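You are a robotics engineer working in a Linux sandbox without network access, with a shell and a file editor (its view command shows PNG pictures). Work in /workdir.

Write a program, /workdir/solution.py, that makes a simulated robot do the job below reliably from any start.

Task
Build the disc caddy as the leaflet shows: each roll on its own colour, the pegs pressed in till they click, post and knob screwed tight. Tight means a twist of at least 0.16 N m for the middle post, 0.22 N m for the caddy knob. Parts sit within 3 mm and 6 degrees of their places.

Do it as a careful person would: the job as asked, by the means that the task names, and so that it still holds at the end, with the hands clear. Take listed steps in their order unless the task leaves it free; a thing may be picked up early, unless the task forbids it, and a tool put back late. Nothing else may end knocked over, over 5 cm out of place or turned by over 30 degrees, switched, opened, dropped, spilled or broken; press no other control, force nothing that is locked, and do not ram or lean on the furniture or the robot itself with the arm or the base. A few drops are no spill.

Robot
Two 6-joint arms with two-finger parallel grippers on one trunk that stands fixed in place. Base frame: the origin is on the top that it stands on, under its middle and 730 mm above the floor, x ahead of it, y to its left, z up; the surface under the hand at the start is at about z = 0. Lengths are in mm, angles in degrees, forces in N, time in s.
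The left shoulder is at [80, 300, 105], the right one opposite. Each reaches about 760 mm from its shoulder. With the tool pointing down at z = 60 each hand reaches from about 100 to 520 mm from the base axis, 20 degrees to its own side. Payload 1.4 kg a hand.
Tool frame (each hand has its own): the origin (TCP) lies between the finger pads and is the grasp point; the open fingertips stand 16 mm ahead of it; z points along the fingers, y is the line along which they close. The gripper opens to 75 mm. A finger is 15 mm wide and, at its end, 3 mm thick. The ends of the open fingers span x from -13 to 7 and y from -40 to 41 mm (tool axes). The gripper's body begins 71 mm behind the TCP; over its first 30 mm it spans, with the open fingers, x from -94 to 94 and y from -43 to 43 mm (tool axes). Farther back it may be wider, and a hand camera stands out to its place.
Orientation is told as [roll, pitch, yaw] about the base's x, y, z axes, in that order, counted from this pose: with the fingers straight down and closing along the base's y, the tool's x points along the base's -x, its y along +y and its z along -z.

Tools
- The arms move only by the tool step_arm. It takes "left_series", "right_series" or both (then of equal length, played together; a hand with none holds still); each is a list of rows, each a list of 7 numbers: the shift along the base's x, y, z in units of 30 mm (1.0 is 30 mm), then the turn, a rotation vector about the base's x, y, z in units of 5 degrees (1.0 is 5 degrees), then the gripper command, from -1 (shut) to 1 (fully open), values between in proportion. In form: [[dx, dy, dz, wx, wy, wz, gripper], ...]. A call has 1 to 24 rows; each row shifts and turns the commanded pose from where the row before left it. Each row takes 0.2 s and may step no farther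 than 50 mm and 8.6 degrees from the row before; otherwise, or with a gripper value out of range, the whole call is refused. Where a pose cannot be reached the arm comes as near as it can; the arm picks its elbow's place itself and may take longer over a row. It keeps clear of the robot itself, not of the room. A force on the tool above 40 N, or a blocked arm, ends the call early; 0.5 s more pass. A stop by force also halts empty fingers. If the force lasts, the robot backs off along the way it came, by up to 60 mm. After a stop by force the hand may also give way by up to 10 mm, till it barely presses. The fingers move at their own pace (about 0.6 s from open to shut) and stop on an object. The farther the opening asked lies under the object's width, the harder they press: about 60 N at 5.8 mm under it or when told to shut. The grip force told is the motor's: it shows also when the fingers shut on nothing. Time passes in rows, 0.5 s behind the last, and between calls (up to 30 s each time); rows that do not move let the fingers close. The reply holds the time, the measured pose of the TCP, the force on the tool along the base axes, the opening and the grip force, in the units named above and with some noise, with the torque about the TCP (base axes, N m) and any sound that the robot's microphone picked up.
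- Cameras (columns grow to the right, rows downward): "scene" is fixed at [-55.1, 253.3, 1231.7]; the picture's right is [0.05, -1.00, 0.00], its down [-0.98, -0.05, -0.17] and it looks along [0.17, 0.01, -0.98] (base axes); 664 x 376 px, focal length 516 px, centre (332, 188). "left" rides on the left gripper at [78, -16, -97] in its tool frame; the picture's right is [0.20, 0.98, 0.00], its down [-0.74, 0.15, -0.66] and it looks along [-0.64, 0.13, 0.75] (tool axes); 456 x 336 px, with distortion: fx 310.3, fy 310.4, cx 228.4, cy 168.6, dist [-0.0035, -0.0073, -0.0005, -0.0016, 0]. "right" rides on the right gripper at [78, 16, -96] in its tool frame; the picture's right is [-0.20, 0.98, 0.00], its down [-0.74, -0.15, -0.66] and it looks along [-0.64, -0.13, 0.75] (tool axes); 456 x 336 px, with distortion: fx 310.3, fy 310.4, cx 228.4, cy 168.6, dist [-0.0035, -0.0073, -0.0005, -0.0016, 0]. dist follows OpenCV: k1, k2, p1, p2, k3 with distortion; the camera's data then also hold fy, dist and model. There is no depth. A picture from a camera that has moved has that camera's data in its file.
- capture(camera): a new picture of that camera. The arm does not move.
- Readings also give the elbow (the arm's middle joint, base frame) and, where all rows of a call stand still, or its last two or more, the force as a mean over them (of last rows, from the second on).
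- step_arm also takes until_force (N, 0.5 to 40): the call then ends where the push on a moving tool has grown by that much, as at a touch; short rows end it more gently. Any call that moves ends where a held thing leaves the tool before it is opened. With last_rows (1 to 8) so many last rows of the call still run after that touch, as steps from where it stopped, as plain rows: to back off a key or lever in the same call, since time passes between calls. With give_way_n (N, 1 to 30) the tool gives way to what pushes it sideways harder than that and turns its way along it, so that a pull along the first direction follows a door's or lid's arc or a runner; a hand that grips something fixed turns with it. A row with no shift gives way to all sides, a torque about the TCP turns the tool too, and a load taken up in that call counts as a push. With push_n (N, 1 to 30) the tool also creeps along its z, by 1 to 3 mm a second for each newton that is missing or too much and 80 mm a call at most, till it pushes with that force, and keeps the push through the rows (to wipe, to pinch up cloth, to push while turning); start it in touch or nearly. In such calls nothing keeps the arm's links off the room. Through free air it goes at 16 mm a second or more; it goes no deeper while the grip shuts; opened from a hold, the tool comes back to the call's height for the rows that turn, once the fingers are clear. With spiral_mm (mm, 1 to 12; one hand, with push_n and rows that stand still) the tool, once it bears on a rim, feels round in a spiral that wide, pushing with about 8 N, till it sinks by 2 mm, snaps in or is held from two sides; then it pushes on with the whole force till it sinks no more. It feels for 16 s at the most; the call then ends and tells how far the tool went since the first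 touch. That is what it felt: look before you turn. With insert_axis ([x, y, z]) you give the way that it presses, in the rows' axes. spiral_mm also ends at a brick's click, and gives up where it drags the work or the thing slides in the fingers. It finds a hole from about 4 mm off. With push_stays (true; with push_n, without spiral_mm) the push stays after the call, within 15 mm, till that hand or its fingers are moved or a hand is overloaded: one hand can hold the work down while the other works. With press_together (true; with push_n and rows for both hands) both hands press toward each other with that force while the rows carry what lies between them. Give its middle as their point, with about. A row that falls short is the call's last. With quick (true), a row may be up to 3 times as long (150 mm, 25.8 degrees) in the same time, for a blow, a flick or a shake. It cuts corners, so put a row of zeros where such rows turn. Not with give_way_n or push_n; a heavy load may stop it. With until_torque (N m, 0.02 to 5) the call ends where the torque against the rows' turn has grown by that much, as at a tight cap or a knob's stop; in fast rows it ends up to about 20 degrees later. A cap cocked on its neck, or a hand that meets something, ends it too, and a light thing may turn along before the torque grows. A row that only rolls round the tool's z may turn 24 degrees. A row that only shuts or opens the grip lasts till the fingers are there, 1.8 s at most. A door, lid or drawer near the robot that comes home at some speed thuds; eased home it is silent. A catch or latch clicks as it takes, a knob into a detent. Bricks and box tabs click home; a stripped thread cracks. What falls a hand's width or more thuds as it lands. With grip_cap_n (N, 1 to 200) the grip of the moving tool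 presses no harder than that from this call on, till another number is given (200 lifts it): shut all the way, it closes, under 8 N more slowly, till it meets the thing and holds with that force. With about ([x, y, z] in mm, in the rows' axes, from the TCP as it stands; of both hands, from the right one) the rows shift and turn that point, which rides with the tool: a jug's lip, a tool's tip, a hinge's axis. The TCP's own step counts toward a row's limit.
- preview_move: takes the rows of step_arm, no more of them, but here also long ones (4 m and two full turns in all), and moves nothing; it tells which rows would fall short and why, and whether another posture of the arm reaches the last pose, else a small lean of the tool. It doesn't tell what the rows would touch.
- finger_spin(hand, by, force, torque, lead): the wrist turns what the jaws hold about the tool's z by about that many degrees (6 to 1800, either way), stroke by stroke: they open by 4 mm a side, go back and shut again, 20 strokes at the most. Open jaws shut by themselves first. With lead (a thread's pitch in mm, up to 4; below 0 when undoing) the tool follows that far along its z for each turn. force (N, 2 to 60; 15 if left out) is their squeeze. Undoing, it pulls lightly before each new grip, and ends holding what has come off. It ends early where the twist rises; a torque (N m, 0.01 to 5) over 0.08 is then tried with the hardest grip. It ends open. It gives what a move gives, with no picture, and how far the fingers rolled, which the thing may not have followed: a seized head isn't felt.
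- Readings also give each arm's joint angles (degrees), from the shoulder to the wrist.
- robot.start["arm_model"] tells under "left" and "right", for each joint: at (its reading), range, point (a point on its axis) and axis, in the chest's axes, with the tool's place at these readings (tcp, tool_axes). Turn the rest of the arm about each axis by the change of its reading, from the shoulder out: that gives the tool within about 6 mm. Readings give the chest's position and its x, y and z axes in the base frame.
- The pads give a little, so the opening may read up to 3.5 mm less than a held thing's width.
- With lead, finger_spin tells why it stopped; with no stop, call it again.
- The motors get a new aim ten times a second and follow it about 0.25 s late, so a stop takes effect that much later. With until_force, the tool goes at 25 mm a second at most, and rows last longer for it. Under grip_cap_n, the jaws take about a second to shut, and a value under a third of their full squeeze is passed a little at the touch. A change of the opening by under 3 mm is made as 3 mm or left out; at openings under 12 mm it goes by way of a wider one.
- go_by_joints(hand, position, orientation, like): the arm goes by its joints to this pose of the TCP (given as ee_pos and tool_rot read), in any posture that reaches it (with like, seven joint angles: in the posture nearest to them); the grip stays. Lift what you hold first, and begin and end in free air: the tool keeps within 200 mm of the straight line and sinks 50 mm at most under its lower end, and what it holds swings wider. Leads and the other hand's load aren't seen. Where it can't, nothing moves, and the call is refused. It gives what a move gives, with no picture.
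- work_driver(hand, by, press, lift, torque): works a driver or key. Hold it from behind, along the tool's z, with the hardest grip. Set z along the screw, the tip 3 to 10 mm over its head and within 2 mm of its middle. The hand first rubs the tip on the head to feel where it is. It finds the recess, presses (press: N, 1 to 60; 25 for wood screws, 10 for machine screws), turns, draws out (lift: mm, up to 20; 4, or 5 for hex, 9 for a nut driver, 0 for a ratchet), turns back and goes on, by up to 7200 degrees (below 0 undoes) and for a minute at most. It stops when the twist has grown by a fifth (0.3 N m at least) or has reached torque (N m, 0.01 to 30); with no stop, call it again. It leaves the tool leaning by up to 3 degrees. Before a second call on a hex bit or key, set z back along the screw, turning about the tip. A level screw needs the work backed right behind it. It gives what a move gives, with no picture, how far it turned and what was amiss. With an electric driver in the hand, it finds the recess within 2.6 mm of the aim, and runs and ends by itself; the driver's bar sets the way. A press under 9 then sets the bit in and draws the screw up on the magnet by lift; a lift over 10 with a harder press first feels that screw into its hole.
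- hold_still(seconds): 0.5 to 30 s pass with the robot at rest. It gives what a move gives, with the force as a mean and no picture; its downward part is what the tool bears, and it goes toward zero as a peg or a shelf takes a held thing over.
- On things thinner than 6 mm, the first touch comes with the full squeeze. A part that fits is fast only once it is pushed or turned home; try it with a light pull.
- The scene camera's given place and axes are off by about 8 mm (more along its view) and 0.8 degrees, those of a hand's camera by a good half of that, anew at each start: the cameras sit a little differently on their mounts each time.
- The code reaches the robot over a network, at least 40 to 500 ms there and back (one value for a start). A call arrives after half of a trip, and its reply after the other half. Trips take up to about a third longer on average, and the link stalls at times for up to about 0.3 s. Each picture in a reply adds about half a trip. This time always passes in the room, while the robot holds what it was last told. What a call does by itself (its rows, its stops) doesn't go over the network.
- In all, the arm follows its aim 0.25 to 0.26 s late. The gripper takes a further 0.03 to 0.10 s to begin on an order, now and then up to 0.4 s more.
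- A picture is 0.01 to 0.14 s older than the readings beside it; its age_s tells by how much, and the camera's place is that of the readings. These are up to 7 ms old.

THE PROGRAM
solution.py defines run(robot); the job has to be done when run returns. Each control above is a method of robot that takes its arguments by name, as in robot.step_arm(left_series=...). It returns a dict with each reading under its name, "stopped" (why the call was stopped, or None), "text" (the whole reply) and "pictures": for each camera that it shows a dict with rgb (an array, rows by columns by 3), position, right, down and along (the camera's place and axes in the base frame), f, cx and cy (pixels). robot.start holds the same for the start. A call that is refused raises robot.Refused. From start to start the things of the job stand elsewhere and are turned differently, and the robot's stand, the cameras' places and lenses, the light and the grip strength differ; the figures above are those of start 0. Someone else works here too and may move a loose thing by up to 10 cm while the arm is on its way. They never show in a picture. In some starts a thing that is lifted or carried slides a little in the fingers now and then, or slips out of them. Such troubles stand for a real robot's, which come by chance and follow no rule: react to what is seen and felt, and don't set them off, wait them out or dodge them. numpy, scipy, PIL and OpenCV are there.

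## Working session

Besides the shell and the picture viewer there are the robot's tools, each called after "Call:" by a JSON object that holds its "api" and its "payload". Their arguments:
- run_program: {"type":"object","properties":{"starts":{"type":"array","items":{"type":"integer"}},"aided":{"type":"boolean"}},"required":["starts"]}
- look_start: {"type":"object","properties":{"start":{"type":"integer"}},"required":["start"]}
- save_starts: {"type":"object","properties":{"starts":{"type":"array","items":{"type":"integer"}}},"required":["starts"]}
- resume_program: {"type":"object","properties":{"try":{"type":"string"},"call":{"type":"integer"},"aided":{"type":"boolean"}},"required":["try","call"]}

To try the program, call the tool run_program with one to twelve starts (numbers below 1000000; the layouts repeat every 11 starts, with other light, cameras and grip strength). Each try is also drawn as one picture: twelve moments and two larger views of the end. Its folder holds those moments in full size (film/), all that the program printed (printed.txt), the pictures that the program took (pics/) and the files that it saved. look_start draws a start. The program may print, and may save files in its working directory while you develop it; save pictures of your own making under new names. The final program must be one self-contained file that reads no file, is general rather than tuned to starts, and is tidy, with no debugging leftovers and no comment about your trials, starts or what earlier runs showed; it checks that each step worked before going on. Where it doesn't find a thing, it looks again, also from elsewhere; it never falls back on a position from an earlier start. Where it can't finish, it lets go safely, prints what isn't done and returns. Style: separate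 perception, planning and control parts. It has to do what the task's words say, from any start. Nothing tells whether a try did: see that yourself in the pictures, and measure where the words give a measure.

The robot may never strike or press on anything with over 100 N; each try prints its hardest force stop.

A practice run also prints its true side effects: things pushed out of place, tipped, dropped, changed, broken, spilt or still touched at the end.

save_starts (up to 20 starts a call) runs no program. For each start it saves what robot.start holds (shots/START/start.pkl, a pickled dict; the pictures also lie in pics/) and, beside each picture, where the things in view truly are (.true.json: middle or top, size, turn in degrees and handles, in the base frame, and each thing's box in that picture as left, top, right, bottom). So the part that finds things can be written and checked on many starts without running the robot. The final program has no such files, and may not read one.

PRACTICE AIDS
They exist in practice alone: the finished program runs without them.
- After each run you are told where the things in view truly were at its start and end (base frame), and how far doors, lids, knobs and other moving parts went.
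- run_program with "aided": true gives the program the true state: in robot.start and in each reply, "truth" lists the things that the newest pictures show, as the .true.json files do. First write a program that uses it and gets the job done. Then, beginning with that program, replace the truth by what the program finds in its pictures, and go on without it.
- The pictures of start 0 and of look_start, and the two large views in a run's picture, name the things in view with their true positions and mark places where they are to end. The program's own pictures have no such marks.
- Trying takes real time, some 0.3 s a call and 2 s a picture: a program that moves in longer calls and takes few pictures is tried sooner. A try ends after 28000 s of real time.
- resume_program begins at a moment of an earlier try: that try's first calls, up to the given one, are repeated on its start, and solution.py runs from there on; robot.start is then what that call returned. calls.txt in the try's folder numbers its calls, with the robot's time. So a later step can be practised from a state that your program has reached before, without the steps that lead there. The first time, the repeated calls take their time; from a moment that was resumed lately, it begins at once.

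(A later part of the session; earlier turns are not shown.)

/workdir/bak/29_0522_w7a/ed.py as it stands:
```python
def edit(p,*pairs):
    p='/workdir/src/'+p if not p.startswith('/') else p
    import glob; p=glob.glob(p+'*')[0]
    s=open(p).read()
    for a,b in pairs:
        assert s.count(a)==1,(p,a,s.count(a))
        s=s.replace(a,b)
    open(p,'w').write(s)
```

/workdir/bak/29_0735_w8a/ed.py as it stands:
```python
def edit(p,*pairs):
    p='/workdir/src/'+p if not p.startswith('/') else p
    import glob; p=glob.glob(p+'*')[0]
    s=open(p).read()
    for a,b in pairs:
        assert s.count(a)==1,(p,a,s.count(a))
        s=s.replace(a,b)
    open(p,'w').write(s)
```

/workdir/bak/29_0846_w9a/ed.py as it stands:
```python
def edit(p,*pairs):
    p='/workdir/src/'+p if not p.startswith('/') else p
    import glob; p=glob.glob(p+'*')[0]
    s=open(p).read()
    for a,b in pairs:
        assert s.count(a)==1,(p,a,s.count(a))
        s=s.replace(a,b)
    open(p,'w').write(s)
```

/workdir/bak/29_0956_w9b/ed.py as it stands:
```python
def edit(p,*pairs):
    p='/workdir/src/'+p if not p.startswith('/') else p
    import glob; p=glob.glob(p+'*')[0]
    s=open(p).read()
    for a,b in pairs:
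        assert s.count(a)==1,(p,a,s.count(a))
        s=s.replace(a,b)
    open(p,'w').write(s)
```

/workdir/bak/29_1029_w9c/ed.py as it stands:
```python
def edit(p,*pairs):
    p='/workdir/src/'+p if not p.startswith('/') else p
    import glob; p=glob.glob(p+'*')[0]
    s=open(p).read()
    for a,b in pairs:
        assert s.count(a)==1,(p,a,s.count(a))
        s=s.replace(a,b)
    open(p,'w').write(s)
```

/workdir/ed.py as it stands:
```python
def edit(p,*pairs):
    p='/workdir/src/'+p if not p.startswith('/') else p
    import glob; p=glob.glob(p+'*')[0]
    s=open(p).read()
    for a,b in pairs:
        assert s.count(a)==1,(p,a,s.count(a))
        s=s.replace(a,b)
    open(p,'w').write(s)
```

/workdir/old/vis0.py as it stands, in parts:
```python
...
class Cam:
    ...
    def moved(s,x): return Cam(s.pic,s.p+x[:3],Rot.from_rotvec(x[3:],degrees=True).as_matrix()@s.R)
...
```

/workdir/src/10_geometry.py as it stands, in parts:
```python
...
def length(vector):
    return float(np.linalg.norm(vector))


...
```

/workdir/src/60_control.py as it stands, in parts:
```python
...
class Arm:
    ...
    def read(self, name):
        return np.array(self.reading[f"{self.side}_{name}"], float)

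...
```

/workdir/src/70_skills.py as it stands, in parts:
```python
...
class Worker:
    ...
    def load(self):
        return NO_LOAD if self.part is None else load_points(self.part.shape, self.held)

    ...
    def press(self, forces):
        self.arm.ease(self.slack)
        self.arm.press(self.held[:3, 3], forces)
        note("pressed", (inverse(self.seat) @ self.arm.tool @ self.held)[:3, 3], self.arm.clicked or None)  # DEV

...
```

```bash
cd /workdir && cat > t80.py <<'P'
import re,sys,glob,numpy as np
num=r'-?\d+\.?\d*(?:e-?\d+)?'
rows=[]
for pre in sys.argv[1:]:
  for f in sorted(glob.glob(f'runs/{pre}*/notes.txt')):
    L=open(f).read().split('\n'); ev=[]; peg=False
    for l in L:
        if '=====' in l: peg='peg' in l; ev.append(('new',))
        if not peg: continue
        b=l.split('] ',1)[-1]
        v=[float(x) for x in re.findall(num,b)]
        if b.startswith('down 3'): ev.append(('down',v[1:4],v[4:7]))
        elif b.startswith('press '): ev.append(('press',v[:3],v[6:9],'True' in b))
        elif b.startswith('pressed'): ev.append(('pressed',v[:3],'True' in b))
        elif b.startswith('rim'): ev.append(('rim',))
        elif 'TROUBLE' in b: ev.append(('T',))
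    # group
    i=0
    while i<len(ev):
        if ev[i][0]=='down':
            d=ev[i]; j=i+1; seq=[]
            while j<len(ev) and ev[j][0] not in('down','new'): seq.append(ev[j]); j+=1
            rows.append((f.split('/')[1],d,seq)); i=j
        else: i+=1
import pickle; pickle.dump(rows,open('tmp/press.pkl','wb'))
for name,d,seq in rows:
    pr=[s for s in seq if s[0]=='pressed']
    out='click' if any(s[-1] is True for s in seq if s[0] in('press','pressed')) else 'rim' if any(s[0]=='rim' for s in seq) else 'T'
    g1=pr[0][1][2] if pr else None
    if out!='click' and pr or out=='click' and not pr[0][2] and g1>4.3 or len(pr)>2:
        print(name,out,'down',np.round(d[1],1),d[2][2],'|',' '.join(f"[{s[1][0]:.1f} {s[1][1]:.1f} {s[1][2]:.1f}]" if s[0]=='pressed' else f"{-s[1][2]:.1f}/{np.hypot(*s[1][:2]):.1f}@{s[2][2]:.0f}{'*' if s[3] else ''}" for s in seq if s[0] in('press','pressed')))
cl=[(d,seq) for _,d,seq in rows if any(s[-1] is True for s in seq if s[0] in('press','pressed'))]
print(len(rows),len(cl))
n=[sum(s[0]=='press' for s in seq) for d,seq in cl]; print('press steps',np.bincount(n))
g=[[s for s in seq if s[0]=='pressed'][0][1][2] for d,seq in cl if not [s for s in seq if s[0]=='pressed'][0][2]]
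print('gap after light press w/o click',np.histogram(g,np.arange(-1,8,.5)))
print('gap at down for clicks',np.histogram([d[1][2] for d,_ in cl],np.arange(2,13,1.)))
print('final gap',np.histogram([[s for s in seq if s[0]=='pressed'][-1][1][2] for d,seq in cl],np.arange(-12,7,1.)))
P
python t80.py 043 044 045 046
```

```text
044_start37 click down [ 0.5 -0.2  7.4] 5.8 | 2.2/0.6@7 3.7/0.4@12 [0.6 0.4 4.6] 3.0/1.3@17 7.5/1.1@19* [-0.2 1.3 -1.4]
044_start38 rim down [ 0.7 -2.2 10. ] 8.1 | 0.5/1.2@7 0.6/1.3@12 [-0.1 -2.8 9.8]
044_start38 click down [ 0.5 -0.6  7.2] 4.6 | 1.7/0.6@5 3.0/1.5@9 [-0.2 -1.2 4.4] 5.3/2.0@9* [-0.7 -1.3 -0.3]
044_start39 click down [ 0.5 -1.   8.1] 4.2 | 1.2/0.3@4 3.4/0.6@8 [0.5 -1.3 5.4] 2.2/1.4@14 3.4/1.4@18 8.0/1.4@21* [0.4 -1.6 -1.7]
044_start39 rim down [1.7 0.1 9.3] 7.4 | 0.8/0.8@6 1.2/1.4@13 [1.9 -1.7 8.6]
044_start40 click down [ 0.6 -0.9  8.9] 5.6 | 1.5/1.1@7 3.9/0.6@11 [0.5 -0.8 5.5] 3.2/0.4@17 8.0/0.3@18* [0.0 -0.6 -1.2]
044_start40 click down [ 1.2 -0.7  7.8] 4.5 | 2.5/0.7@6 3.9/0.9@10 [1.7 0.4 4.3] 7.1/0.1@15* [1.4 0.2 -1.3]
044_start40 click down [-0.4 -0.5  9.2] 8.7 | 1.0/0.3@10 2.2/0.4@15 [-0.8 -0.7 7.4] 2.1/0.4@18 6.5/0.6@21* [-1.7 -1.2 1.9]
044_start41 click down [ 1.1 -0.8  8.7] 6.2 | 3.5/0.1@8 4.6/0.8@10 [2.0 -0.2 4.5] 2.9/1.5@17 8.0/1.8@18* [2.3 0.6 -2.2]
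044_start41 click down [ 0.1 -0.3  8. ] 5.0 | 1.8/0.4@6 4.1/0.7@11 [0.6 -0.5 4.5] 3.9/0.9@18 8.3/1.1@18* [1.1 0.2 -2.4]
044_start41 rim down [ 0.3 -1.2  9.4] 8.1 | 0.6/1.0@9 1.0/0.7@11 [0.9 -1.3 8.9]
044_start41 click down [ 0.6 -0.8  6.8] 5.6 | 2.2/0.6@7 2.9/0.9@10 [0.5 -1.1 4.3] 2.0/0.8@16 7.0/0.2@15* [0.3 -0.2 -2.0]
044_start41 rim down [-0.1 -2.   9.7] 6.1 | 1.1/2.2@8 1.4/2.1@12 [0.1 -4.8 9.1]
044_start41 rim down [-0.2 -1.   9.6] 9.1 | 0.9/0.9@9 1.4/1.3@12 [0.2 -1.0 8.8]
044_start43 click down [ 0.3 -0.4  7.1] 3.3 | 1.6/0.5@6 3.6/0.8@8 [-1.1 -1.1 4.3] 2.3/0.7@13 3.4/0.9@17 7.4/1.5@17* [-1.9 -1.3 -2.3]
044_start44 click down [-0.4  0.7  6.2] 5.4 | 1.4/0.8@9 2.3/0.9@10 [-0.1 0.4 4.7] 5.5/1.4@12* [0.2 0.5 0.3]
044_start44 click down [0.6 0.1 6. ] 6.0 | 0.6/0.4@7 1.2/0.7@13 [0.8 -0.0 5.1] 2.3/0.9@16 6.3/1.2@18* [0.9 -0.1 -0.7]
044_start44 rim down [ 0.2 -0.   8.3] 5.8 | 0.8/0.2@11 1.1/0.6@15 [0.6 0.2 7.5]
044_start44 rim down [0.2 0.4 8.4] 5.6 | 0.9/0.6@8 1.3/0.4@13 [0.1 -0.8 7.7]
044_start45 rim down [0.2 0.2 7.7] 5.6 | 0.6/0.5@8 0.8/0.6@13 [0.2 -0.2 7.2]
044_start45 rim down [-0.7  0.4  8. ] 3.8 | 0.7/0.9@10 1.0/0.5@11 [-1.0 0.5 7.4]
044_start45 rim down [ 0.7 -0.6  7.6] 5.9 | 1.2/0.9@8 1.5/1.0@13 [0.2 -0.8 6.7]
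044_start46 click down [0.3 0.8 7.6] 2.4 | 2.4/0.3@6 3.5/0.2@10 [-0.1 1.0 4.6] 5.8/1.3@15* [-0.1 2.2 -0.0]
044_start47 rim down [ 0.7 -2.  10.5] 7.3 | 1.0/0.2@8 1.5/0.2@12 [0.0 -1.8 10.0]
044_start48 click down [ 1.  -0.7  9. ] 6.0 | 2.9/0.7@6 4.9/1.3@10 [1.8 0.6 4.7] 4.9/1.0@16 9.5/1.1@19* [1.7 1.2 -2.3]
044_start48 click down [ 0.1 -0.7  7.2] 6.3 | 0.8/0.4@8 2.8/0.9@10 [0.4 0.1 4.9] 2.5/0.4@16 7.2/0.1@16* [-0.1 0.7 -1.3]
045_start49 click down [-0.5 -0.4  6.9] 6.2 | 0.8/0.4@8 2.2/0.5@9 [-0.7 -1.0 5.0] 4.8/1.3@13* [-0.7 -1.2 0.8]
045_start49 click down [ 0.9 -1.4  8.3] 5.7 | 1.2/0.6@6 3.1/1.0@9 [0.8 -2.1 5.7] 2.1/1.3@15 6.4/1.3@17* [1.1 -2.0 -0.1]
045_start50 click down [1.2 0.3 8.1] 4.7 | 1.6/0.9@7 3.5/1.3@10 [0.8 -0.9 5.1] 2.3/1.7@15 3.6/1.6@20 8.4/2.2@23* [0.2 -2.0 -2.4]
045_start50 click down [0.8 0.6 7.3] 5.6 | 1.9/0.4@9 2.6/0.7@12 [0.9 -0.1 5.1] 2.0/0.9@17 6.3/0.9@18* [1.1 -0.2 -0.6]
045_start51 click down [-0.1 -1.   8.8] 3.9 | 2.2/0.5@7 4.7/0.6@10 [-0.1 -0.4 4.5] 3.2/0.5@18 8.3/0.4@20* [-0.1 0.0 -2.3]
045_start51 rim down [ 1.  -1.7  9.3] 6.0 | 0.7/0.6@9 1.1/0.7@13 [1.7 -1.1 8.6]
045_start51 click down [0.  0.4 7.8] 7.2 | 2.0/0.4@10 3.1/0.5@13 [-0.4 0.3 5.0] 2.5/0.2@19 7.5/0.2@19* [-0.6 0.5 -1.4]
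045_start52 click down [ 0.4 -0.8  8.7] 4.3 | 2.3/0.8@8 4.6/0.6@13 [1.4 -0.4 4.7] 3.1/1.5@16 8.1/2.3@19* [1.7 0.1 -2.0]
045_start52 rim down [-0.2 -0.8  9.7] 7.9 | 0.5/0.2@9 0.7/0.2@15 [0.1 -1.0 9.3]
045_start52 click down [ 0.8 -0.6  8.1] 5.5 | 1.5/0.4@8 3.9/0.6@12 [1.1 -0.5 4.7] 2.9/0.9@18 8.6/0.8@20* [1.2 0.4 -2.3]
045_start53 rim down [-0.6 -2.2  8.6] 1.5 | 1.8/0.8@7 2.6/0.4@11 [-0.4 -2.2 7.5]
045_start53 rim down [0.9 1.3 8. ] 2.9 | 2.9/1.2@9 3.3/0.7@12 [0.8 3.7 6.7]
045_start53 rim down [ 0.3 -0.6  8.6] 3.7 | 1.2/0.3@11 1.9/0.8@13 [0.2 0.3 7.1]
045_start54 rim down [ 1.1 -1.9 10.4] 8.3 | 1.7/1.5@6 2.4/1.9@12 [1.6 -1.7 9.2]
045_start54 click down [-0.7 -0.1  8.2] 5.6 | 2.7/0.3@6 3.9/0.3@13 [-0.9 -0.1 4.5] 6.3/0.3@16* [-0.4 0.4 -0.6]
045_start54 click down [ 0.6 -0.2  8.3] 5.5 | 3.4/2.3@9 5.0/1.8@11 [1.6 1.1 4.9] 3.5/1.5@16 8.4/1.9@18* [1.8 1.5 -1.6]
045_start54 click down [ 1.4 -1.3  7.4] 5.5 | 2.6/0.4@8 3.3/0.1@10 [1.6 -1.0 4.4] 2.8/0.5@18 6.7/0.4@18* [1.7 -1.0 -1.5]
045_start54 click down [0.6 0.3 7.3] 6.9 | 2.2/0.4@9 3.1/0.7@12 [1.2 0.5 4.7] 2.9/0.3@20 7.1/0.2@20* [1.5 0.7 -1.4]
045_start55 click down [ 1.5 -0.4  8.1] 4.6 | 2.5/0.5@7 3.8/0.6@12 [2.1 -0.4 4.6] 2.2/1.4@17 7.0/1.3@19* [1.7 -0.7 -1.6]
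045_start55 rim down [ 1.8 -0.7  9.9] 8.1 | 0.9/0.9@6 1.1/1.2@12 [2.0 -1.7 9.6]
045_start55 rim down [ 1.9 -0.5 10. ] 7.9 | 1.0/1.2@8 1.3/1.5@11 [3.8 -1.0 9.7]
045_start55 click down [0.9 1.3 7.4] 6.2 | 0.8/0.4@6 3.1/0.7@10 [1.3 1.4 4.6] 2.3/0.7@15 7.1/0.9@18* [1.3 1.0 -1.8]
045_start56 click down [ 1.5 -0.9  7.8] 4.6 | 1.8/0.4@7 3.3/0.4@10 [1.6 -0.7 4.7] 6.2/0.5@14* [1.9 -0.2 -0.6]
045_start57 rim down [ 2.3 -1.3  9.8] 6.3 | 1.3/0.1@9 2.1/0.3@14 [2.4 -1.3 8.2]
045_start57 rim down [ 1.5 -0.6 10.5] 11.5 | 0.6/0.4@8 1.3/1.2@14 [1.2 -0.7 9.7]
045_start57 click down [1.  0.6 8.1] 5.9 | 2.2/0.9@6 3.6/0.8@10 [1.0 0.6 4.9] 2.3/0.4@16 7.0/0.8@18* [0.4 1.2 -1.0]
046_start61 click down [-0.8 -0.5  7.1] 7.5 | 0.4/1.5@7 2.3/1.6@8 [-0.0 0.8 5.1] 2.1/1.2@16 3.3/1.4@19 7.1/1.4@18* [-0.4 1.1 -1.5]
046_start61 click down [-0.4  0.8  8.2] 6.1 | 2.2/0.8@7 3.4/1.2@11 [-0.3 1.3 5.3] 2.2/1.1@17 6.5/1.2@17* [-0.2 1.5 -0.5]
046_start61 click down [ 2.3 -0.   8. ] 4.6 | 2.0/1.3@7 3.9/1.5@11 [2.2 -1.1 4.5] 2.6/0.6@18 7.2/1.0@17* [1.9 -1.2 -1.7]
046_start62 click down [ 0.1 -0.   7.8] 2.0 | 2.4/0.2@8 3.4/0.2@13 [0.2 0.1 5.0] 3.3/0.2@18 4.0/0.3@21 9.0/0.2@23* [-0.1 0.2 -2.7]
046_start64 rim down [ 0.3 -1.4 10.5] 4.0 | 1.0/0.3@6 1.5/0.3@11 [0.5 -1.1 9.3]
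046_start64 rim down [-0.  -0.3  9.2] 3.5 | 1.1/0.8@10 2.1/0.8@13 [-0.2 0.4 7.6]
046_start65 click down [ 1.3 -1.5  9.4] 4.4 | 2.9/0.2@8 4.3/0.8@11 [1.1 -1.5 5.5] 7.1/0.6@15* [0.9 -1.1 -0.0]
046_start65 rim down [ 0.8 -0.8 10.4] 5.7 | 2.1/0.6@8 3.5/0.9@11 [1.7 0.1 7.5]
046_start65 click down [-0.1  0.1  7.7] 6.1 | 0.9/0.7@7 3.6/1.1@12 [-0.1 0.8 4.6] 3.0/0.2@18 7.7/0.6@20* [0.3 0.9 -1.6]
046_start66 rim down [0.9 1.4 8.5] 6.6 | 0.9/1.0@8 1.8/0.7@12 [0.8 2.0 7.0]
046_start66 rim down [1.3 0.5 9.2] 6.1 | 1.1/1.0@9 2.1/0.5@11 [1.4 0.8 7.4]
046_start66 rim down [ 1.4 -0.2  8.7] 7.5 | 0.8/1.3@8 1.6/1.4@11 [1.8 0.3 7.5]
046_start66 click down [-0.5 -0.   7.8] 6.1 | 1.5/0.8@10 2.3/1.1@12 [0.1 0.8 5.9] 5.5/1.0@16* [-0.0 0.6 1.2]
046_start66 click down [-0.6  1.2  7.7] 5.7 | 0.9/1.4@7 2.9/1.4@10 [-0.4 1.6 5.2] 2.5/1.0@16 3.1/1.4@20 7.2/1.6@22* [-0.0 1.7 -1.2]
046_start66 rim down [-1.   0.7  7.6] 4.7 | 0.9/0.7@10 1.1/0.9@16 [-0.7 1.5 7.0]
046_start66 rim down [0.1 0.4 8. ] 2.7 | 0.7/0.3@9 1.1/0.4@14 [0.0 0.1 7.0]
046_start66 rim down [1.9 0.4 7.6] 7.6 | 0.8/0.9@9 1.3/0.9@12 [1.9 0.9 6.6]
046_start66 T down [-0.5 -0.1  7.6] 5.2 | 1.4/0.9@7 2.0/1.8@11 [-1.8 -0.8 6.3] 2.2/1.5@18 2.6/1.8@22 3.7/1.8@27 7.6/0.9@29 9.8/3.3@33 74.6/54.4@7 [57.1 -19.7 -65.8]
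046_start67 click down [ 0.8 -1.2  6.7] 5.8 | 1.5/0.9@7 2.5/1.3@11 [-0.0 -2.4 4.5] 1.9/1.3@16 5.8/1.9@16* [-0.4 -2.5 -1.1]
046_start67 click down [-0.7  0.4  7.3] 5.7 | 1.9/0.6@7 2.8/0.6@11 [-0.6 -0.0 4.8] 1.6/0.9@17 6.7/1.4@20* [-0.7 -0.6 -1.5]
046_start67 click down [-0.6 -0.6  8.1] 5.9 | 2.4/0.9@7 3.2/1.5@12 [0.3 -0.2 5.3] 2.7/1.4@17 7.3/1.7@20* [0.5 -0.0 -1.0]
046_start69 click down [-0.   0.2  7.4] 5.8 | 0.9/1.4@6 3.3/1.8@9 [-1.6 -0.4 4.7] 2.4/2.1@15 4.4/1.8@16 5.2/2.2@21 9.3/2.4@22* [-3.7 -0.7 -3.4]
046_start70 rim down [ 0.8 -1.2  9. ] 8.3 | 1.0/0.1@8 1.5/0.4@12 [1.1 -0.4 8.0]
046_start71 rim down [ 0.2 -1.5 10.3] 7.4 | 0.8/0.7@9 1.1/0.9@14 [-0.3 -2.2 9.7]
046_start71 click down [-0.6 -1.5  7.7] 4.4 | 2.4/1.0@6 3.2/1.2@11 [-1.3 -1.9 4.7] 2.7/1.3@15 6.6/1.8@18* [-1.7 -2.1 -1.2]
046_start71 rim down [-1.1 -0.5  9.8] 6.4 | 0.6/0.6@8 0.8/0.9@14 [-1.6 -0.8 9.4]
046_start71 rim down [ 0.7 -0.5  9.5] 7.3 | 0.4/0.6@7 0.7/1.2@12 [-0.2 -1.2 9.2]
046_start71 click down [-0.8  0.1  8.4] 3.5 | 2.6/0.5@7 3.7/0.5@10 [-0.9 -0.1 4.9] 5.8/0.3@16* [-0.6 -0.3 -0.0]
046_start72 click down [-0.   0.7  6.9] 7.6 | 0.9/0.5@8 2.6/0.6@11 [-0.6 -0.0 4.6] 1.8/1.6@17 2.7/1.5@20 6.8/1.8@23* [-1.0 -0.6 -1.7]
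046_start72 rim down [-1.4 -0.4  8. ] 5.4 | 0.4/1.4@8 0.7/1.8@14 [-1.0 -1.9 7.9]
046_start72 rim down [-0.9 -0.5  7.7] 5.0 | 0.7/1.2@9 0.9/1.5@14 [-0.5 -0.7 7.3]
046_start72 rim down [-0.1  0.6  8. ] 6.7 | 0.9/0.9@9 1.1/1.1@14 [0.4 -0.1 7.7]
407 359
press steps [  0   0  41 190 116  11   1]
gap after light press w/o click (array([ 0,  3,  7, 20, 18, 20, 36, 37, 54, 52, 32, 24,  9,  3,  0,  0,  1]), array([-1. , -0.5,  0. ,  0.5,  1. ,  1.5,  2. ,  2.5,  3. ,  3.5,  4. ,
        4.5,  5. ,  5.5,  6. ,  6.5,  7. ,  7.5]))
gap at down for clicks (array([  0,   1,  17,  71, 155,  82,  26,   7,   0,   0]), array([ 2.,  3.,  4.,  5.,  6.,  7.,  8.,  9., 10., 11., 12.]))
final gap (array([  0,   0,   0,   0,   0,   5,   7,  17,  54, 106, 115,  45,   7,
         3,   0,   0,   0,   0]), array([-12., -11., -10.,  -9.,  -8.,  -7.,  -6.,  -5.,  -4.,  -3.,  -2.,
        -1.,   0.,   1.,   2.,   3.,   4.,   5.,   6.]))
```

```bash
cd /workdir && python - <<'P'
import pickle,numpy as np
rows=pickle.load(open('tmp/press.pkl','rb'))
s=[];lat=[];g=[]
for name,d,seq in rows:
    k=0
    for e in seq:
        if e[0]=='pressed': k+=1
        if e[0]=='press' and k>=1 and not e[3]: s.append(-e[1][2]); lat.append(np.hypot(*e[1][:2]))
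print(np.histogram(s,np.arange(0,11,.5))[0]); print(np.sort(s)[-10:]); print(np.sort(lat)[-10:])
P
grep -n "ROOM_TO_LET_GO\s*[,=]" src/*.py | head; cat src/50_planning.py
```

```text
[ 0  0  0  8 41 42 27  8 13  4  1  0  0  0  0  1  0  0  0  1  0]
[ 4.4  4.4  4.5  4.6  4.8  4.9  5.2  7.6  9.8 74.6]
[ 1.81107703  1.82482876  1.86815417  1.93132079  2.1023796   2.15870331
  2.43515913  2.5         3.32415403 54.4242593 ]
src/50_planning.py:8:ROOM_TO_TAKE, ROOM_TO_LET_GO, AMPLE = 16.0, 8.0, 25.0
src/50_planning.py:291:        return self.best_yaw(kind, held, foot, kind.entry + 5, ROOM_TO_LET_GO, 18 if kind is PEG else 4)
# ======================================================================================
# Planning
# ======================================================================================

NO_LOAD = np.zeros((0, 3))
KIT_REACH = 600.0
BETWEEN_ARMS, SELF_GUARD = 65.0, 65.0
ROOM_TO_TAKE, ROOM_TO_LET_GO, AMPLE = 16.0, 8.0, 25.0


def at_height(pose, height):
    return raised(pose, height - pose[2, 3])


def distance_from_link(points, start, end):
    along = np.clip((points - start) @ (end - start) / length(end - start) ** 2, 0, 1)[:, None]
    return np.linalg.norm(points - start - along * (end - start), axis=1).min()


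def distance_from_cylinder(points, x, y, radius, top):
    """The least distance of some points from an upright cylinder; below 0 inside it."""
    side, over = np.hypot(points[:, 0] - x, points[:, 1] - y) - radius, points[:, 2] - top
    gaps = np.sqrt(np.maximum(side, 0) ** 2 + np.maximum(over, 0) ** 2) + np.minimum(np.maximum(side, over), 0)
    return gaps.min(initial=np.inf)


def load_points(shape, held):
    """Points round a held shape, in the tool's axes."""
    return carry(held, [(x, y, z) + polar(radius, angle) for x, y, radius, *heights in shape.bulk
                        for z in heights for angle in np.arange(0, 360, min(45, 600 / radius))])


def grip_of(kind, pitch):
    """The pose in the tool's axes of an upright part that has the pads on its axis."""
    pose = tool_pose(kind.grip_height * UP, 0, pitch)
    return inverse(shifted(pose, -pose[:3, :3] @ PAD))


def holding(held, foot, yaw):
    """The tool, facing along yaw, that has a part with the pose held in its axes standing at the pose foot."""
    tool = foot @ inverse(held)
    return swung(tool, foot[:3, 3], turn(foot[:3, 2] * (yaw - yaw_of(tool))))


def squared(held):
    """A part's pose in the tool's axes once the pads have centred it."""
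    axis = unit(held[:3, 2] * [1, 0, 1])
    return pose_of(held[:3, 3] * [1, 0, 1], np.c_[np.cross([0, 1, 0], axis), [0, 1, 0], axis])


def little_tipped(option, pose):
    return option is not None and length(difference(option, pose)[3:]) < 33


def joint_path(*stations):
    path = []
    for start, goal in zip(stations, stations[1:]):
        path += list(np.linspace(start, goal, int(abs(goal - start).max() / 3) + 2)[1:])
    return path


def straight_path(model, start, goal):
    """Joint readings along the straight line between two tool poses."""
    step = difference(goal, start)
    count = int(max(length(step[:3]) / 15, length(step[3:]) / 5)) + 1
    return [model.angles(nudged(start, step * (k + 1) / count)) for k in range(count)]


def turning_path(model, start, centre, angle):
    """Joint readings for a turn about the vertical through centre."""
    angles = np.linspace(0, angle, int(abs(angle) / 4) + 2)[1:]
    return [model.angles(swung(start, centre, rot_z(part))) for part in angles]


class Planner:
    """Plans for one arm among what is known, leaving out the things in but."""

    def __init__(self, arm, other, world, but=()):
        self.model, self.allows, self.world, self.but = arm.model, arm.allows, world, but
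        things = world.cylinders(*but)
        self.floor = max(POST.height, *things[:, 3], 0) + 15
        self.other_upper_arm = other.model.links(other.angles)[:2]
        other_arm = np.linspace(other.model.foot, carry(other.tool, (-110, 0, -160)), 5)
        self.cylinders = np.vstack([things, ROBOT_CYLINDERS, [(x, y, 60, 900) for x, y, _ in other_arm]])

    def clearance(self, pose, points):
        """How far points in the tool's axes stay from the things, the room and the robot itself."""
        points, q = carry(pose, points), self.model.angles(pose)
        if q is None:
            return -99.0
        shoulder, elbow, wrist = self.model.links(q)
        own = distance_from_link(points, shoulder, elbow) - UPPER_ARM_RADIUS
        points = np.vstack([points, carry(wrist, WRIST_MOTOR)])
        other = distance_from_link(points, *self.other_upper_arm) - UPPER_ARM_RADIUS - BETWEEN_ARMS
        least = min(own, other, self.world.room.clearance(points), AMPLE)
        low, high = points.min(0) - AMPLE, points.max(0) + AMPLE
        outside = np.maximum(low[:2] - self.cylinders[:, :2], self.cylinders[:, :2] - high[:2]).max(1)
        for x, y, radius, top in self.cylinders[(outside < self.cylinders[:, 2]) & (self.cylinders[:, 3] > low[2])]:
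            least = min(least, distance_from_cylinder(points[points[:, 2] < top + AMPLE], x, y, radius, top))
        return float(least)

    def permitted(self, pose, rise, depth, opening):
        """Whether the robot's own guard lets the tool go from rise above a pose to depth below it."""
        closer = shifted(pose, -polar(3, self.model.bearing(pose[:3, 3])))
        points = carry(raised(closer, -depth), hand_points(FULL_OPENING))
        if all(distance_from_cylinder(points, *fixed) > SELF_GUARD for fixed in ROBOT_CYLINDERS if fixed[3] > 50):
            return True
        return self.allows([raised(closer, rise), raised(closer, -depth)], opening)

    def reachable(self, pose, margin=4.0):
        """The pose, tipped outward and untwisted about the tool's point as the wrist needs; None if out of reach."""
        axis = polar(1, self.model.bearing(pose[:3, 3]) - 90)
        for tilt in np.arange(0, 56, 1.5):
            tipped = pose_of(pose[:3, 3], turn(axis * tilt) @ pose[:3, :3])
            q = self.model.angles(tipped)
            excess = 0 if q is None else abs(q[5]) - JOINT_RANGE[5, 1] + margin
            if excess > 0:
                tipped = tipped @ pose_of(rotation=rot_z(math.copysign(1.3 * excess + 0.5, q[5] * self.model.chain.sign)))
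                q = self.model.angles(tipped)
            if joint_margin(q) >= margin:
                return tipped
        return None

    def above(self, pose, points):
        """The lowest reachable pose over this one at which the points are above all things."""
        for _ in range(12):
            tipped = self.reachable(pose)
            lack = 0 if tipped is None else self.floor - carry(tipped, points)[:, 2].min()
            if lack < 1:
                break
            pose = raised(pose, lack + 1)
        return tipped

    def highest(self, pose, rise):
        """The highest pose, up to rise over this one, that needs little tipping."""
        options = (self.reachable(raised(pose, height)) for height in np.arange(rise, 0, -12))
        return next((option for option in options if little_tipped(option, pose)), pose)

    def gate(self, pose, points):
        """The pose over this one that is above all things, or else as high as the arm gets there."""
        over = self.above(pose, points)
        return over if little_tipped(over, pose) else self.highest(pose, 150)

    def upright_path(self, pose, start, goal):
        """Joint readings on the vertical through a pose from one height of the tool to another."""
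        heights = np.linspace(start, goal, int(abs(goal - start) / 12) + 2)[1:]
        poses = [self.reachable(at_height(pose, height), 2.0) for height in heights]
        return [None if pose is None else self.model.angles(pose) for pose in poses]

    def crossing(self, first, last, points):
        """A short path of joint readings between two high poses that keeps well clear, else the clearest, or None."""
        ground, model = self.model.foot * [1, 1, 0], self.model
        stations = [model.angles(first), model.angles(last)]

        @functools.cache
        def room(one, other):
            path = joint_path(stations[one], stations[other])[::2]
            return min(self.clearance(model.tool(q), points) for q in path)

        if room(0, 1) > 12:
            return joint_path(*stations)
        vias = [self.above(tool_pose(ground + polar(reach, bearing) + self.floor * UP, bearing), points)
                for bearing in range(-90, 91, 20) for reach in (210, 290)]
        stations += [model.angles(via) for via in vias if via is not None]
        chains = [(0, *stops, 1) for count in range(3) for stops in itertools.permutations(range(2, len(stations)), count)]
        chains.sort(key=lambda chain: sum(length((stations[i] - stations[k]) * [2, 1, 1, 0.5, 0.5, 0.3]) + 10
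                                          for i, k in zip(chain, chain[1:])))
        for wanted in (12, 6, 1):
            for chain in chains:
                if all(room(*edge) > wanted for edge in zip(chain, chain[1:])):
                    return joint_path(*(stations[k] for k in chain))
        return None

    def route(self, start, goal, load=NO_LOAD):
        """Three legs of joint readings: up from start, across above the things, and down to goal. Or None."""
        points = np.vstack([hand_points(FULL_OPENING, 12), load])
        first, last = self.gate(start, points), self.gate(goal, points)
        across = self.crossing(first, last, points)
        if across is None:
            return None
        return (self.upright_path(start, start[2, 3], first[2, 3]) if first[2, 3] > start[2, 3] + 1 else [], across,
                self.upright_path(goal, last[2, 3], goal[2, 3]) if last[2, 3] > goal[2, 3] + 1 else [])

    def overhead(self, spot, yaw, pitch, margin=25.0):
        """A pose with the fingers above all things at a spot, or None if it is too close to anything."""
        pose = self.reachable(tool_pose((spot[0], spot[1], self.floor + margin), yaw, pitch))
        clear = pose is not None and self.clearance(pose, hand_points(FULL_OPENING)) > margin - 10
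        return pose if clear else None

    def viewing_pose(self, lens, foot, height, yaw):
        """A pose above all things, facing along yaw if it can, from which the camera sees a part past the fingers."""
        view, hand = copy.copy(lens), hand_points(FULL_OPENING)
        for swing, distance in itertools.product((0, -35, 35, -70, 70, -110, 110, 180), range(0, 200, 15)):
            pose = self.above(tool_pose(foot - polar(distance, yaw + swing), yaw + swing), hand)
            if pose is not None:
                view.pose = pose @ self.model.mount
                pixels = view.project(foot + np.outer(np.linspace(0, height, 4), UP))
                framed = pixels[:, 1].min() > 50 and abs(pixels - view.centre).max() < 150
                if framed and view.shows(pixels).all() and self.clearance(pose, hand) > 8:
                    return pose
        return None

    def parking_pose(self):
        """High up, and swung outward as far as the room allows."""
        foot, sign = self.model.foot, self.model.chain.sign
        poses = [self.reachable(tool_pose(foot + polar(190, sign * bearing) + 160 * UP, sign * bearing, 20))
                 for bearing in range(45, -30, -5)]
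        return next((pose for pose in poses if self.clearance(pose, hand_points(FULL_OPENING)) > 20), poses[-1])

    def survey_poses(self, lens, count, spots=None):
        """Poses from which the hand's camera sees the spots, or the table round this arm, from two sides."""
        foot, room = self.model.foot, self.world.room
        middle = foot if self.world.base.pose is None else self.world.base.position
        if spots is None:
            spots = table_spots((50, room.right), (520, room.left - 40), 30)
            spots = spots[(np.linalg.norm(spots - foot[:2], axis=1) < 600) & self.world.free(spots, *self.world.things())]
            spots = spots[np.linalg.norm(spots - middle[:2], axis=1) < KIT_REACH]
        options, view = [], copy.copy(lens)
        for bearing, reach, yaw, pitch in itertools.product(range(-90, 91, 15), (190, 260), range(-100, 101, 50), (0, 14)):
            pose = self.overhead(foot + polar(reach, bearing), bearing + yaw, pitch) if reach < 200 or pitch else None
            if pose is not None and length((pose[:3, 3] - middle)[:2]) < KIT_REACH:
                view.pose = pose @ self.model.mount
                ends = [np.c_[spots, np.full(len(spots), z)] for z in (0, 70)]
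                seen = np.all([view.shows(view.project(points), 20) for points in ends], axis=0)
                distance = np.linalg.norm(ends[0] - view.eye, axis=1)
                options.append((pose, seen * np.clip(1.6 - distance / 560, 0, 1)))
        chosen, need = [], np.ones(len(spots))
        while options and len(chosen) < count:
            pose, gain = options.pop(int(np.argmax([gain @ need for _, gain in options])))
            chosen.append(pose)
            need *= 1 - 0.8 * gain
        return sorted(chosen, key=lambda pose: self.model.bearing(pose[:3, 3]))

    def calibration_poses(self, centre, count):
        """Poses as unlike as can be, from which the camera sees the whole base between the open fingers."""
        model, bearing, options = self.model, self.model.bearing(centre), []
        for yaw, distance, pitch in itertools.product(range(-90, 91, 15), range(50, 351, 25), (0, 15, 30)):
            spot = centre - polar(distance, bearing + yaw)
            pose = self.overhead(spot, bearing + yaw, pitch) if spot[0] < centre[0] + 20 else None
            if pose is not None:
                x, y, depth = carry(inverse(pose @ model.mount), centre + BASE_TOP * UP)
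                if abs(x / depth) < 0.25 and -0.3 < y / depth < -0.05:
                    options.append((model.angles(pose), pose, depth))
        options = [option for option in options if option[2] < min(depth for *_, depth in options) + 110]
        chosen = [min(options, key=lambda option: abs(option[0][5]) + option[2])] if options else []
        while 0 < len(chosen) < count:
            chosen.append(max(options, key=lambda option: min(
                length((option[0] - other[0]) * [1, 1, 1, 1, 1, 0.4]) for other in chosen)))
        return [pose for _, pose, _ in sorted(chosen, key=lambda option: option[0][5])]

    def grasp_merit(self, kind, held, foot, yaw, rise, room, rival=-99.0):
        """How good it is to hold a part so at a place and to move it straight up by rise; below 0 by what it lacks.

        The reckoning ends early where it cannot beat the merit of a rival."""
        pose = holding(held, pose_of(foot), yaw)
        margin = min(self.model.margin(raised(pose, height)) for height in (0, rise)) - 2.5
        if margin < 0:
            return margin - 2
        failed = any(length(step[:2]) < 40 and length(step[3:]) < 20
                     for step in (difference(pose, setback) for setback in self.world.setbacks))
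        merit = 25 + min(margin, 6) - abs(yaw - self.model.bearing(foot)) / 30 - 15 * failed
        if merit + 12 <= rival:
            return merit
        clearance = self.clearance(pose, hand_points(kind.grip_width + room, 5)) - 2
        if clearance < 0:
            return clearance
        merit += min(clearance, 12)
        if merit <= rival:
            return merit
        eye, middle = carry(pose, self.model.mount[:3, 3]), foot + np.outer([0.05, 0.3, 0.6], kind.height * UP)
        near = [thing for thing in self.world.things(*self.but) if length(thing.position - foot) < 220]
        return merit - 4 * np.mean(np.any([thing.shape.blocks(thing.pose, middle, eye, 3) for thing in near], axis=0))

    def best_yaw(self, kind, held, foot, rise, room, depth=4.0):
        """The merit and the yaw of the best way to hold a part at a place."""
        yaws = [self.model.bearing(foot) + twist for twist in sorted(range(-130, 131, 5), key=abs)]
        while True:
            best = (-99.0, 0.0)
            for yaw in yaws:
                best = max(best, (self.grasp_merit(kind, held, foot, yaw, rise, room, best[0]), yaw))
            if best[0] < -2 or self.permitted(holding(held, pose_of(foot), best[1]), rise, depth, kind.grip_width + room):
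                return best
            yaws.remove(best[1])

    def taking(self, kind, held, foot):
        return self.best_yaw(kind, held, foot, 15, ROOM_TO_TAKE)

    def giving(self, kind, held, foot):
        if foot[2] < 1:
            return self.best_yaw(kind, held, foot, 15, ROOM_TO_LET_GO)
        return self.best_yaw(kind, held, foot, kind.entry + 5, ROOM_TO_LET_GO, 18 if kind is PEG else 4)

    def widest_stroke(self, kind, held, foot):
        """The first and the last yaw of the widest clockwise turn that the hand can give a part."""
        def free(yaw):
            return (self.grasp_merit(kind, held, foot, yaw, 2, ROOM_TO_TAKE) > 0
                    and self.permitted(holding(held, pose_of(foot), yaw), 2, 2, kind.grip_width + ROOM_TO_TAKE))

        yaws = self.model.bearing(foot) + np.arange(105, -106, -7.5)
        runs = [list(run) for good, run in itertools.groupby(yaws, free) if good]
        return max(((run[0], run[-1]) for run in runs), key=lambda ends: ends[0] - ends[1], default=(0, 0))

    def best_strokes(self, kind, foot):
        """The grip with which a part is best screwed down, and the first and the last yaw of its strokes."""
        options = [(pitch, *self.widest_stroke(kind, grip_of(kind, pitch), foot)) for pitch in kind.pitches]
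        pitch, first, last = max(options, key=lambda option: (option[1] - option[2]) * (1 - option[0] / 60))
        return grip_of(kind, pitch), first, last

    def best_grip(self, kind, start, goal):
        """The grip with which a part is best taken from start to goal, or None."""
        best, rank = None, 0.0
        for k, pitch in enumerate(kind.pitches):
            grip = grip_of(kind, pitch)
            merit = self.taking(kind, grip, start)[0]
            if merit - 1.5 * k > rank:
                merit = min(merit, self.giving(kind, grip, goal)[0])
            if merit - 1.5 * k > rank:
                best, rank = grip, merit - 1.5 * k
        note("grip", kind.name, None if best is None else round(math.degrees(math.asin(-best[0, 2]))), round(rank))  # DEV
        return best

    def free_spots(self, part, taker):
        """Places among the kit's own things with room for a part, those handy for this arm and one at taker first."""
        spots = self.world.kit_area(20.0)
        things = np.vstack([self.world.cylinders(part), ROBOT_CYLINDERS])
        room = (np.linalg.norm(spots[:, None] - things[:, :2], axis=2) - things[:, 2]).min(1) - part.shape.bulk[:, 2].max()
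        strain = np.max([abs(np.linalg.norm(spots - foot[:2], axis=1) - 330) for foot in (self.model.foot, taker)], 0)
        cost = strain - 4 * np.minimum(room, 40)
        return [np.r_[spots[k], 0] for k in np.argsort(cost) if room[k] > 15]
```

```bash
cd /workdir && python - <<'P'
from ed import edit
edit('60',("if self.clicked or stopped or length(moved[:2]) > 5 or moved[2] < -20:","if self.clicked or stopped or length(moved[:2]) > 4 or moved[2] < -6.5:"))
edit('70',('''        """Find the socket's hole: there a moderate push takes the peg well below the rim."""
''','''        """Find the socket's hole: there a light push takes the peg well below the rim.

        A hard push on the rim would swing the peg out of the fingers, so in doubt it gets only a moderate one."""
'''),
('''                if self.arm.clicked or self.gap < rim - 5:
                    return
''','''                depth = rim - self.gap
                if not self.arm.clicked and 5 < depth < 6:
                    self.press((19, 24))
                if self.arm.clicked or depth >= 6:
                    return
'''))
P
for f in runs/0[34]*/notes.txt; do awk -v F=$f '/=====/{k=$0} /TROUBLE/{print F, k, $0}' $f; done | sed 's/runs\///; s/notes.txt//; s/\[[^]]*\]//g; s/=====//' | grep -v -E "^03[0-3]" | cut -c1-150 | tail -70
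```

```text
041_start20/   peg  TROUBLE the peg does not go down
042_start25/   blue roll  TROUBLE the blue roll is not where it was
042_start28/   pink roll  TROUBLE stopped on the way: stopped in row 1 (left hand): the held thing left the tool; the commanded pose is now the measur
042_start28/   yellow roll  TROUBLE stopped on the way: stopped in row 5 (left hand): the held thing left the tool; the commanded pose is now the meas
042_start28/   peg  TROUBLE the peg did not click
042_start28/   peg  TROUBLE the peg is not where it was
042_start28/   peg  TROUBLE the peg is not where it was
042_start28/   peg  TROUBLE the peg is not where it was
042_start28/   peg  TROUBLE the peg is not where it was
042_start28/   peg  TROUBLE the peg is not where it was
042_start28/   peg  TROUBLE the peg is not where it was
042_start28/   peg  TROUBLE the peg is not where it was
042_start29/   knob  TROUBLE the knob is not where it was
042_start30/   post  TROUBLE the base is not where it was
042_start31/   yellow roll  TROUBLE the base is not where it was
042_start31/   yellow roll  TROUBLE the base is not found
042_start31/   yellow roll  TROUBLE the base is not found
042_start31/   yellow roll  TROUBLE the base is not found
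042_start31/   yellow roll  TROUBLE the base is not found
042_start31/   yellow roll  TROUBLE the base is not found
042_start31/   yellow roll  TROUBLE the base is not found
042_start31/   yellow roll  TROUBLE the base is not found
042_start32/   collar  TROUBLE stopped on the way: out of reach
042_start32/   collar  TROUBLE stopped on the way: out of reach
042_start32/   collar  TROUBLE stopped on the way: out of reach
042_start32/   collar  TROUBLE stopped on the way: out of reach
042_start32/   collar  TROUBLE stopped on the way: out of reach
042_start32/   collar  TROUBLE stopped on the way: out of reach
042_start32/   collar  TROUBLE stopped on the way: out of reach
042_start32/   collar  TROUBLE stopped on the way: out of reach
042_start33/   peg  TROUBLE the peg did not click
042_start34/   collar  TROUBLE the collar does not sit right
042_start35/   white roll  TROUBLE no clear way to a pose
042_start35/   peg  TROUBLE the peg did not click
042_start35/   peg  TROUBLE the peg cannot be brought to its place in this grip
042_start35/   peg  TROUBLE the peg is not where it was
042_start35/   peg  TROUBLE the peg is not where it was
042_start35/   peg  TROUBLE the peg is not where it was
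042_start35/   peg  TROUBLE the peg is not where it was
042_start35/   peg  TROUBLE the peg is not where it was
042_start35/   peg  TROUBLE the peg is not where it was
042_start36/   blue roll  TROUBLE the blue roll is not where it was
044_start39/   green roll  TROUBLE the green roll is not where it was
044_start43/   green roll  TROUBLE the green roll is not where it was
044_start45/   collar  TROUBLE stopped on the way: stopped in row 4 (left hand): the held thing left the tool; the commanded pose is now the measured 
044_start46/   yellow roll  TROUBLE the yellow roll is not where it was
044_start46/   white roll  TROUBLE the white roll did not come up
044_start46/   white roll  TROUBLE the white roll is not seen in the fingers
044_start46/   peg  TROUBLE the peg is not where it was
044_start47/   blue roll  TROUBLE the blue roll is not where it was
045_start51/   green roll  TROUBLE the green roll is not where it was
045_start54/   lid  TROUBLE the lid is not where it was
045_start55/   white roll  TROUBLE stopped on the way: stopped in row 5 (left hand): the held thing left the tool; the commanded pose is now the measu
045_start57/   blue roll  TROUBLE the blue roll is not where it was
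046_start62/   white roll  TROUBLE stopped on the way: stopped in row 6 (left hand): the held thing left the tool; the commanded pose is now the measu
046_start62/   white roll  TROUBLE stopped on the way: stopped in row 6 (left hand): the held thing left the tool; the commanded pose is now the measu
046_start64/   green roll  TROUBLE the green roll does not sit right
046_start65/   lid  TROUBLE the lid is not where it was
046_start66/   peg  TROUBLE the peg did not click
046_start66/   peg  TROUBLE the peg cannot be brought to its place in this grip
046_start66/   peg  TROUBLE there is no room to put the peg down
046_start66/   peg  TROUBLE there is no room to put the peg down
046_start66/   peg  TROUBLE there is no room to put the peg down
046_start66/   peg  TROUBLE there is no room to put the peg down
046_start66/   peg  TROUBLE there is no room to put the peg down
046_start66/   peg  TROUBLE there is no room to put the peg down
046_start66/   peg  TROUBLE giving up after too many attempts at one step
046_start66/   peg  TROUBLE there is no room to put the peg down
046_start67/   green roll  TROUBLE the green roll is not where it was
046_start68/   white roll  TROUBLE no clear way to a pose
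```

```bash
cd /workdir && for f in runs/*/notes.txt; do awk -v F=$f '/=====/{k=$0; n++} /  ! .*held thing left/{print F, n, k}' $f; done | sed 's/runs\///; s/notes.txt//; s/=====//' | cut -c1-120; ls runs | wc -l; grep -l "===== peg" runs/*/notes.txt | wc -l
```

```text
028_start0/ 7 [284 p60 t550]  peg
028_start2/ 3 [173 p36 t326]  blue roll
031_start10/ 5 [246 p48 t469]  green roll
031_start2/ 1 [56 p18 t86]  post
031_start7/ 17 [519 p110 t945]  lid
035_start13/ 4 [198 p40 t438]  yellow roll
035_start14/ 3 [172 p34 t308]  pink roll
042_start28/ 3 [169 p34 t352]  pink roll
042_start28/ 4 [219 p46 t438]  yellow roll
044_start45/ 18 [738 p117 t895]  collar
044_start46/ 5 [301 p52 t515]  white roll
044_start46/ 5 [301 p52 t515]  white roll
045_start55/ 5 [316 p46 t444]  white roll
046_start62/ 6 [295 p54 t434]  white roll
046_start62/ 6 [295 p54 t434]  white roll
112
80
```

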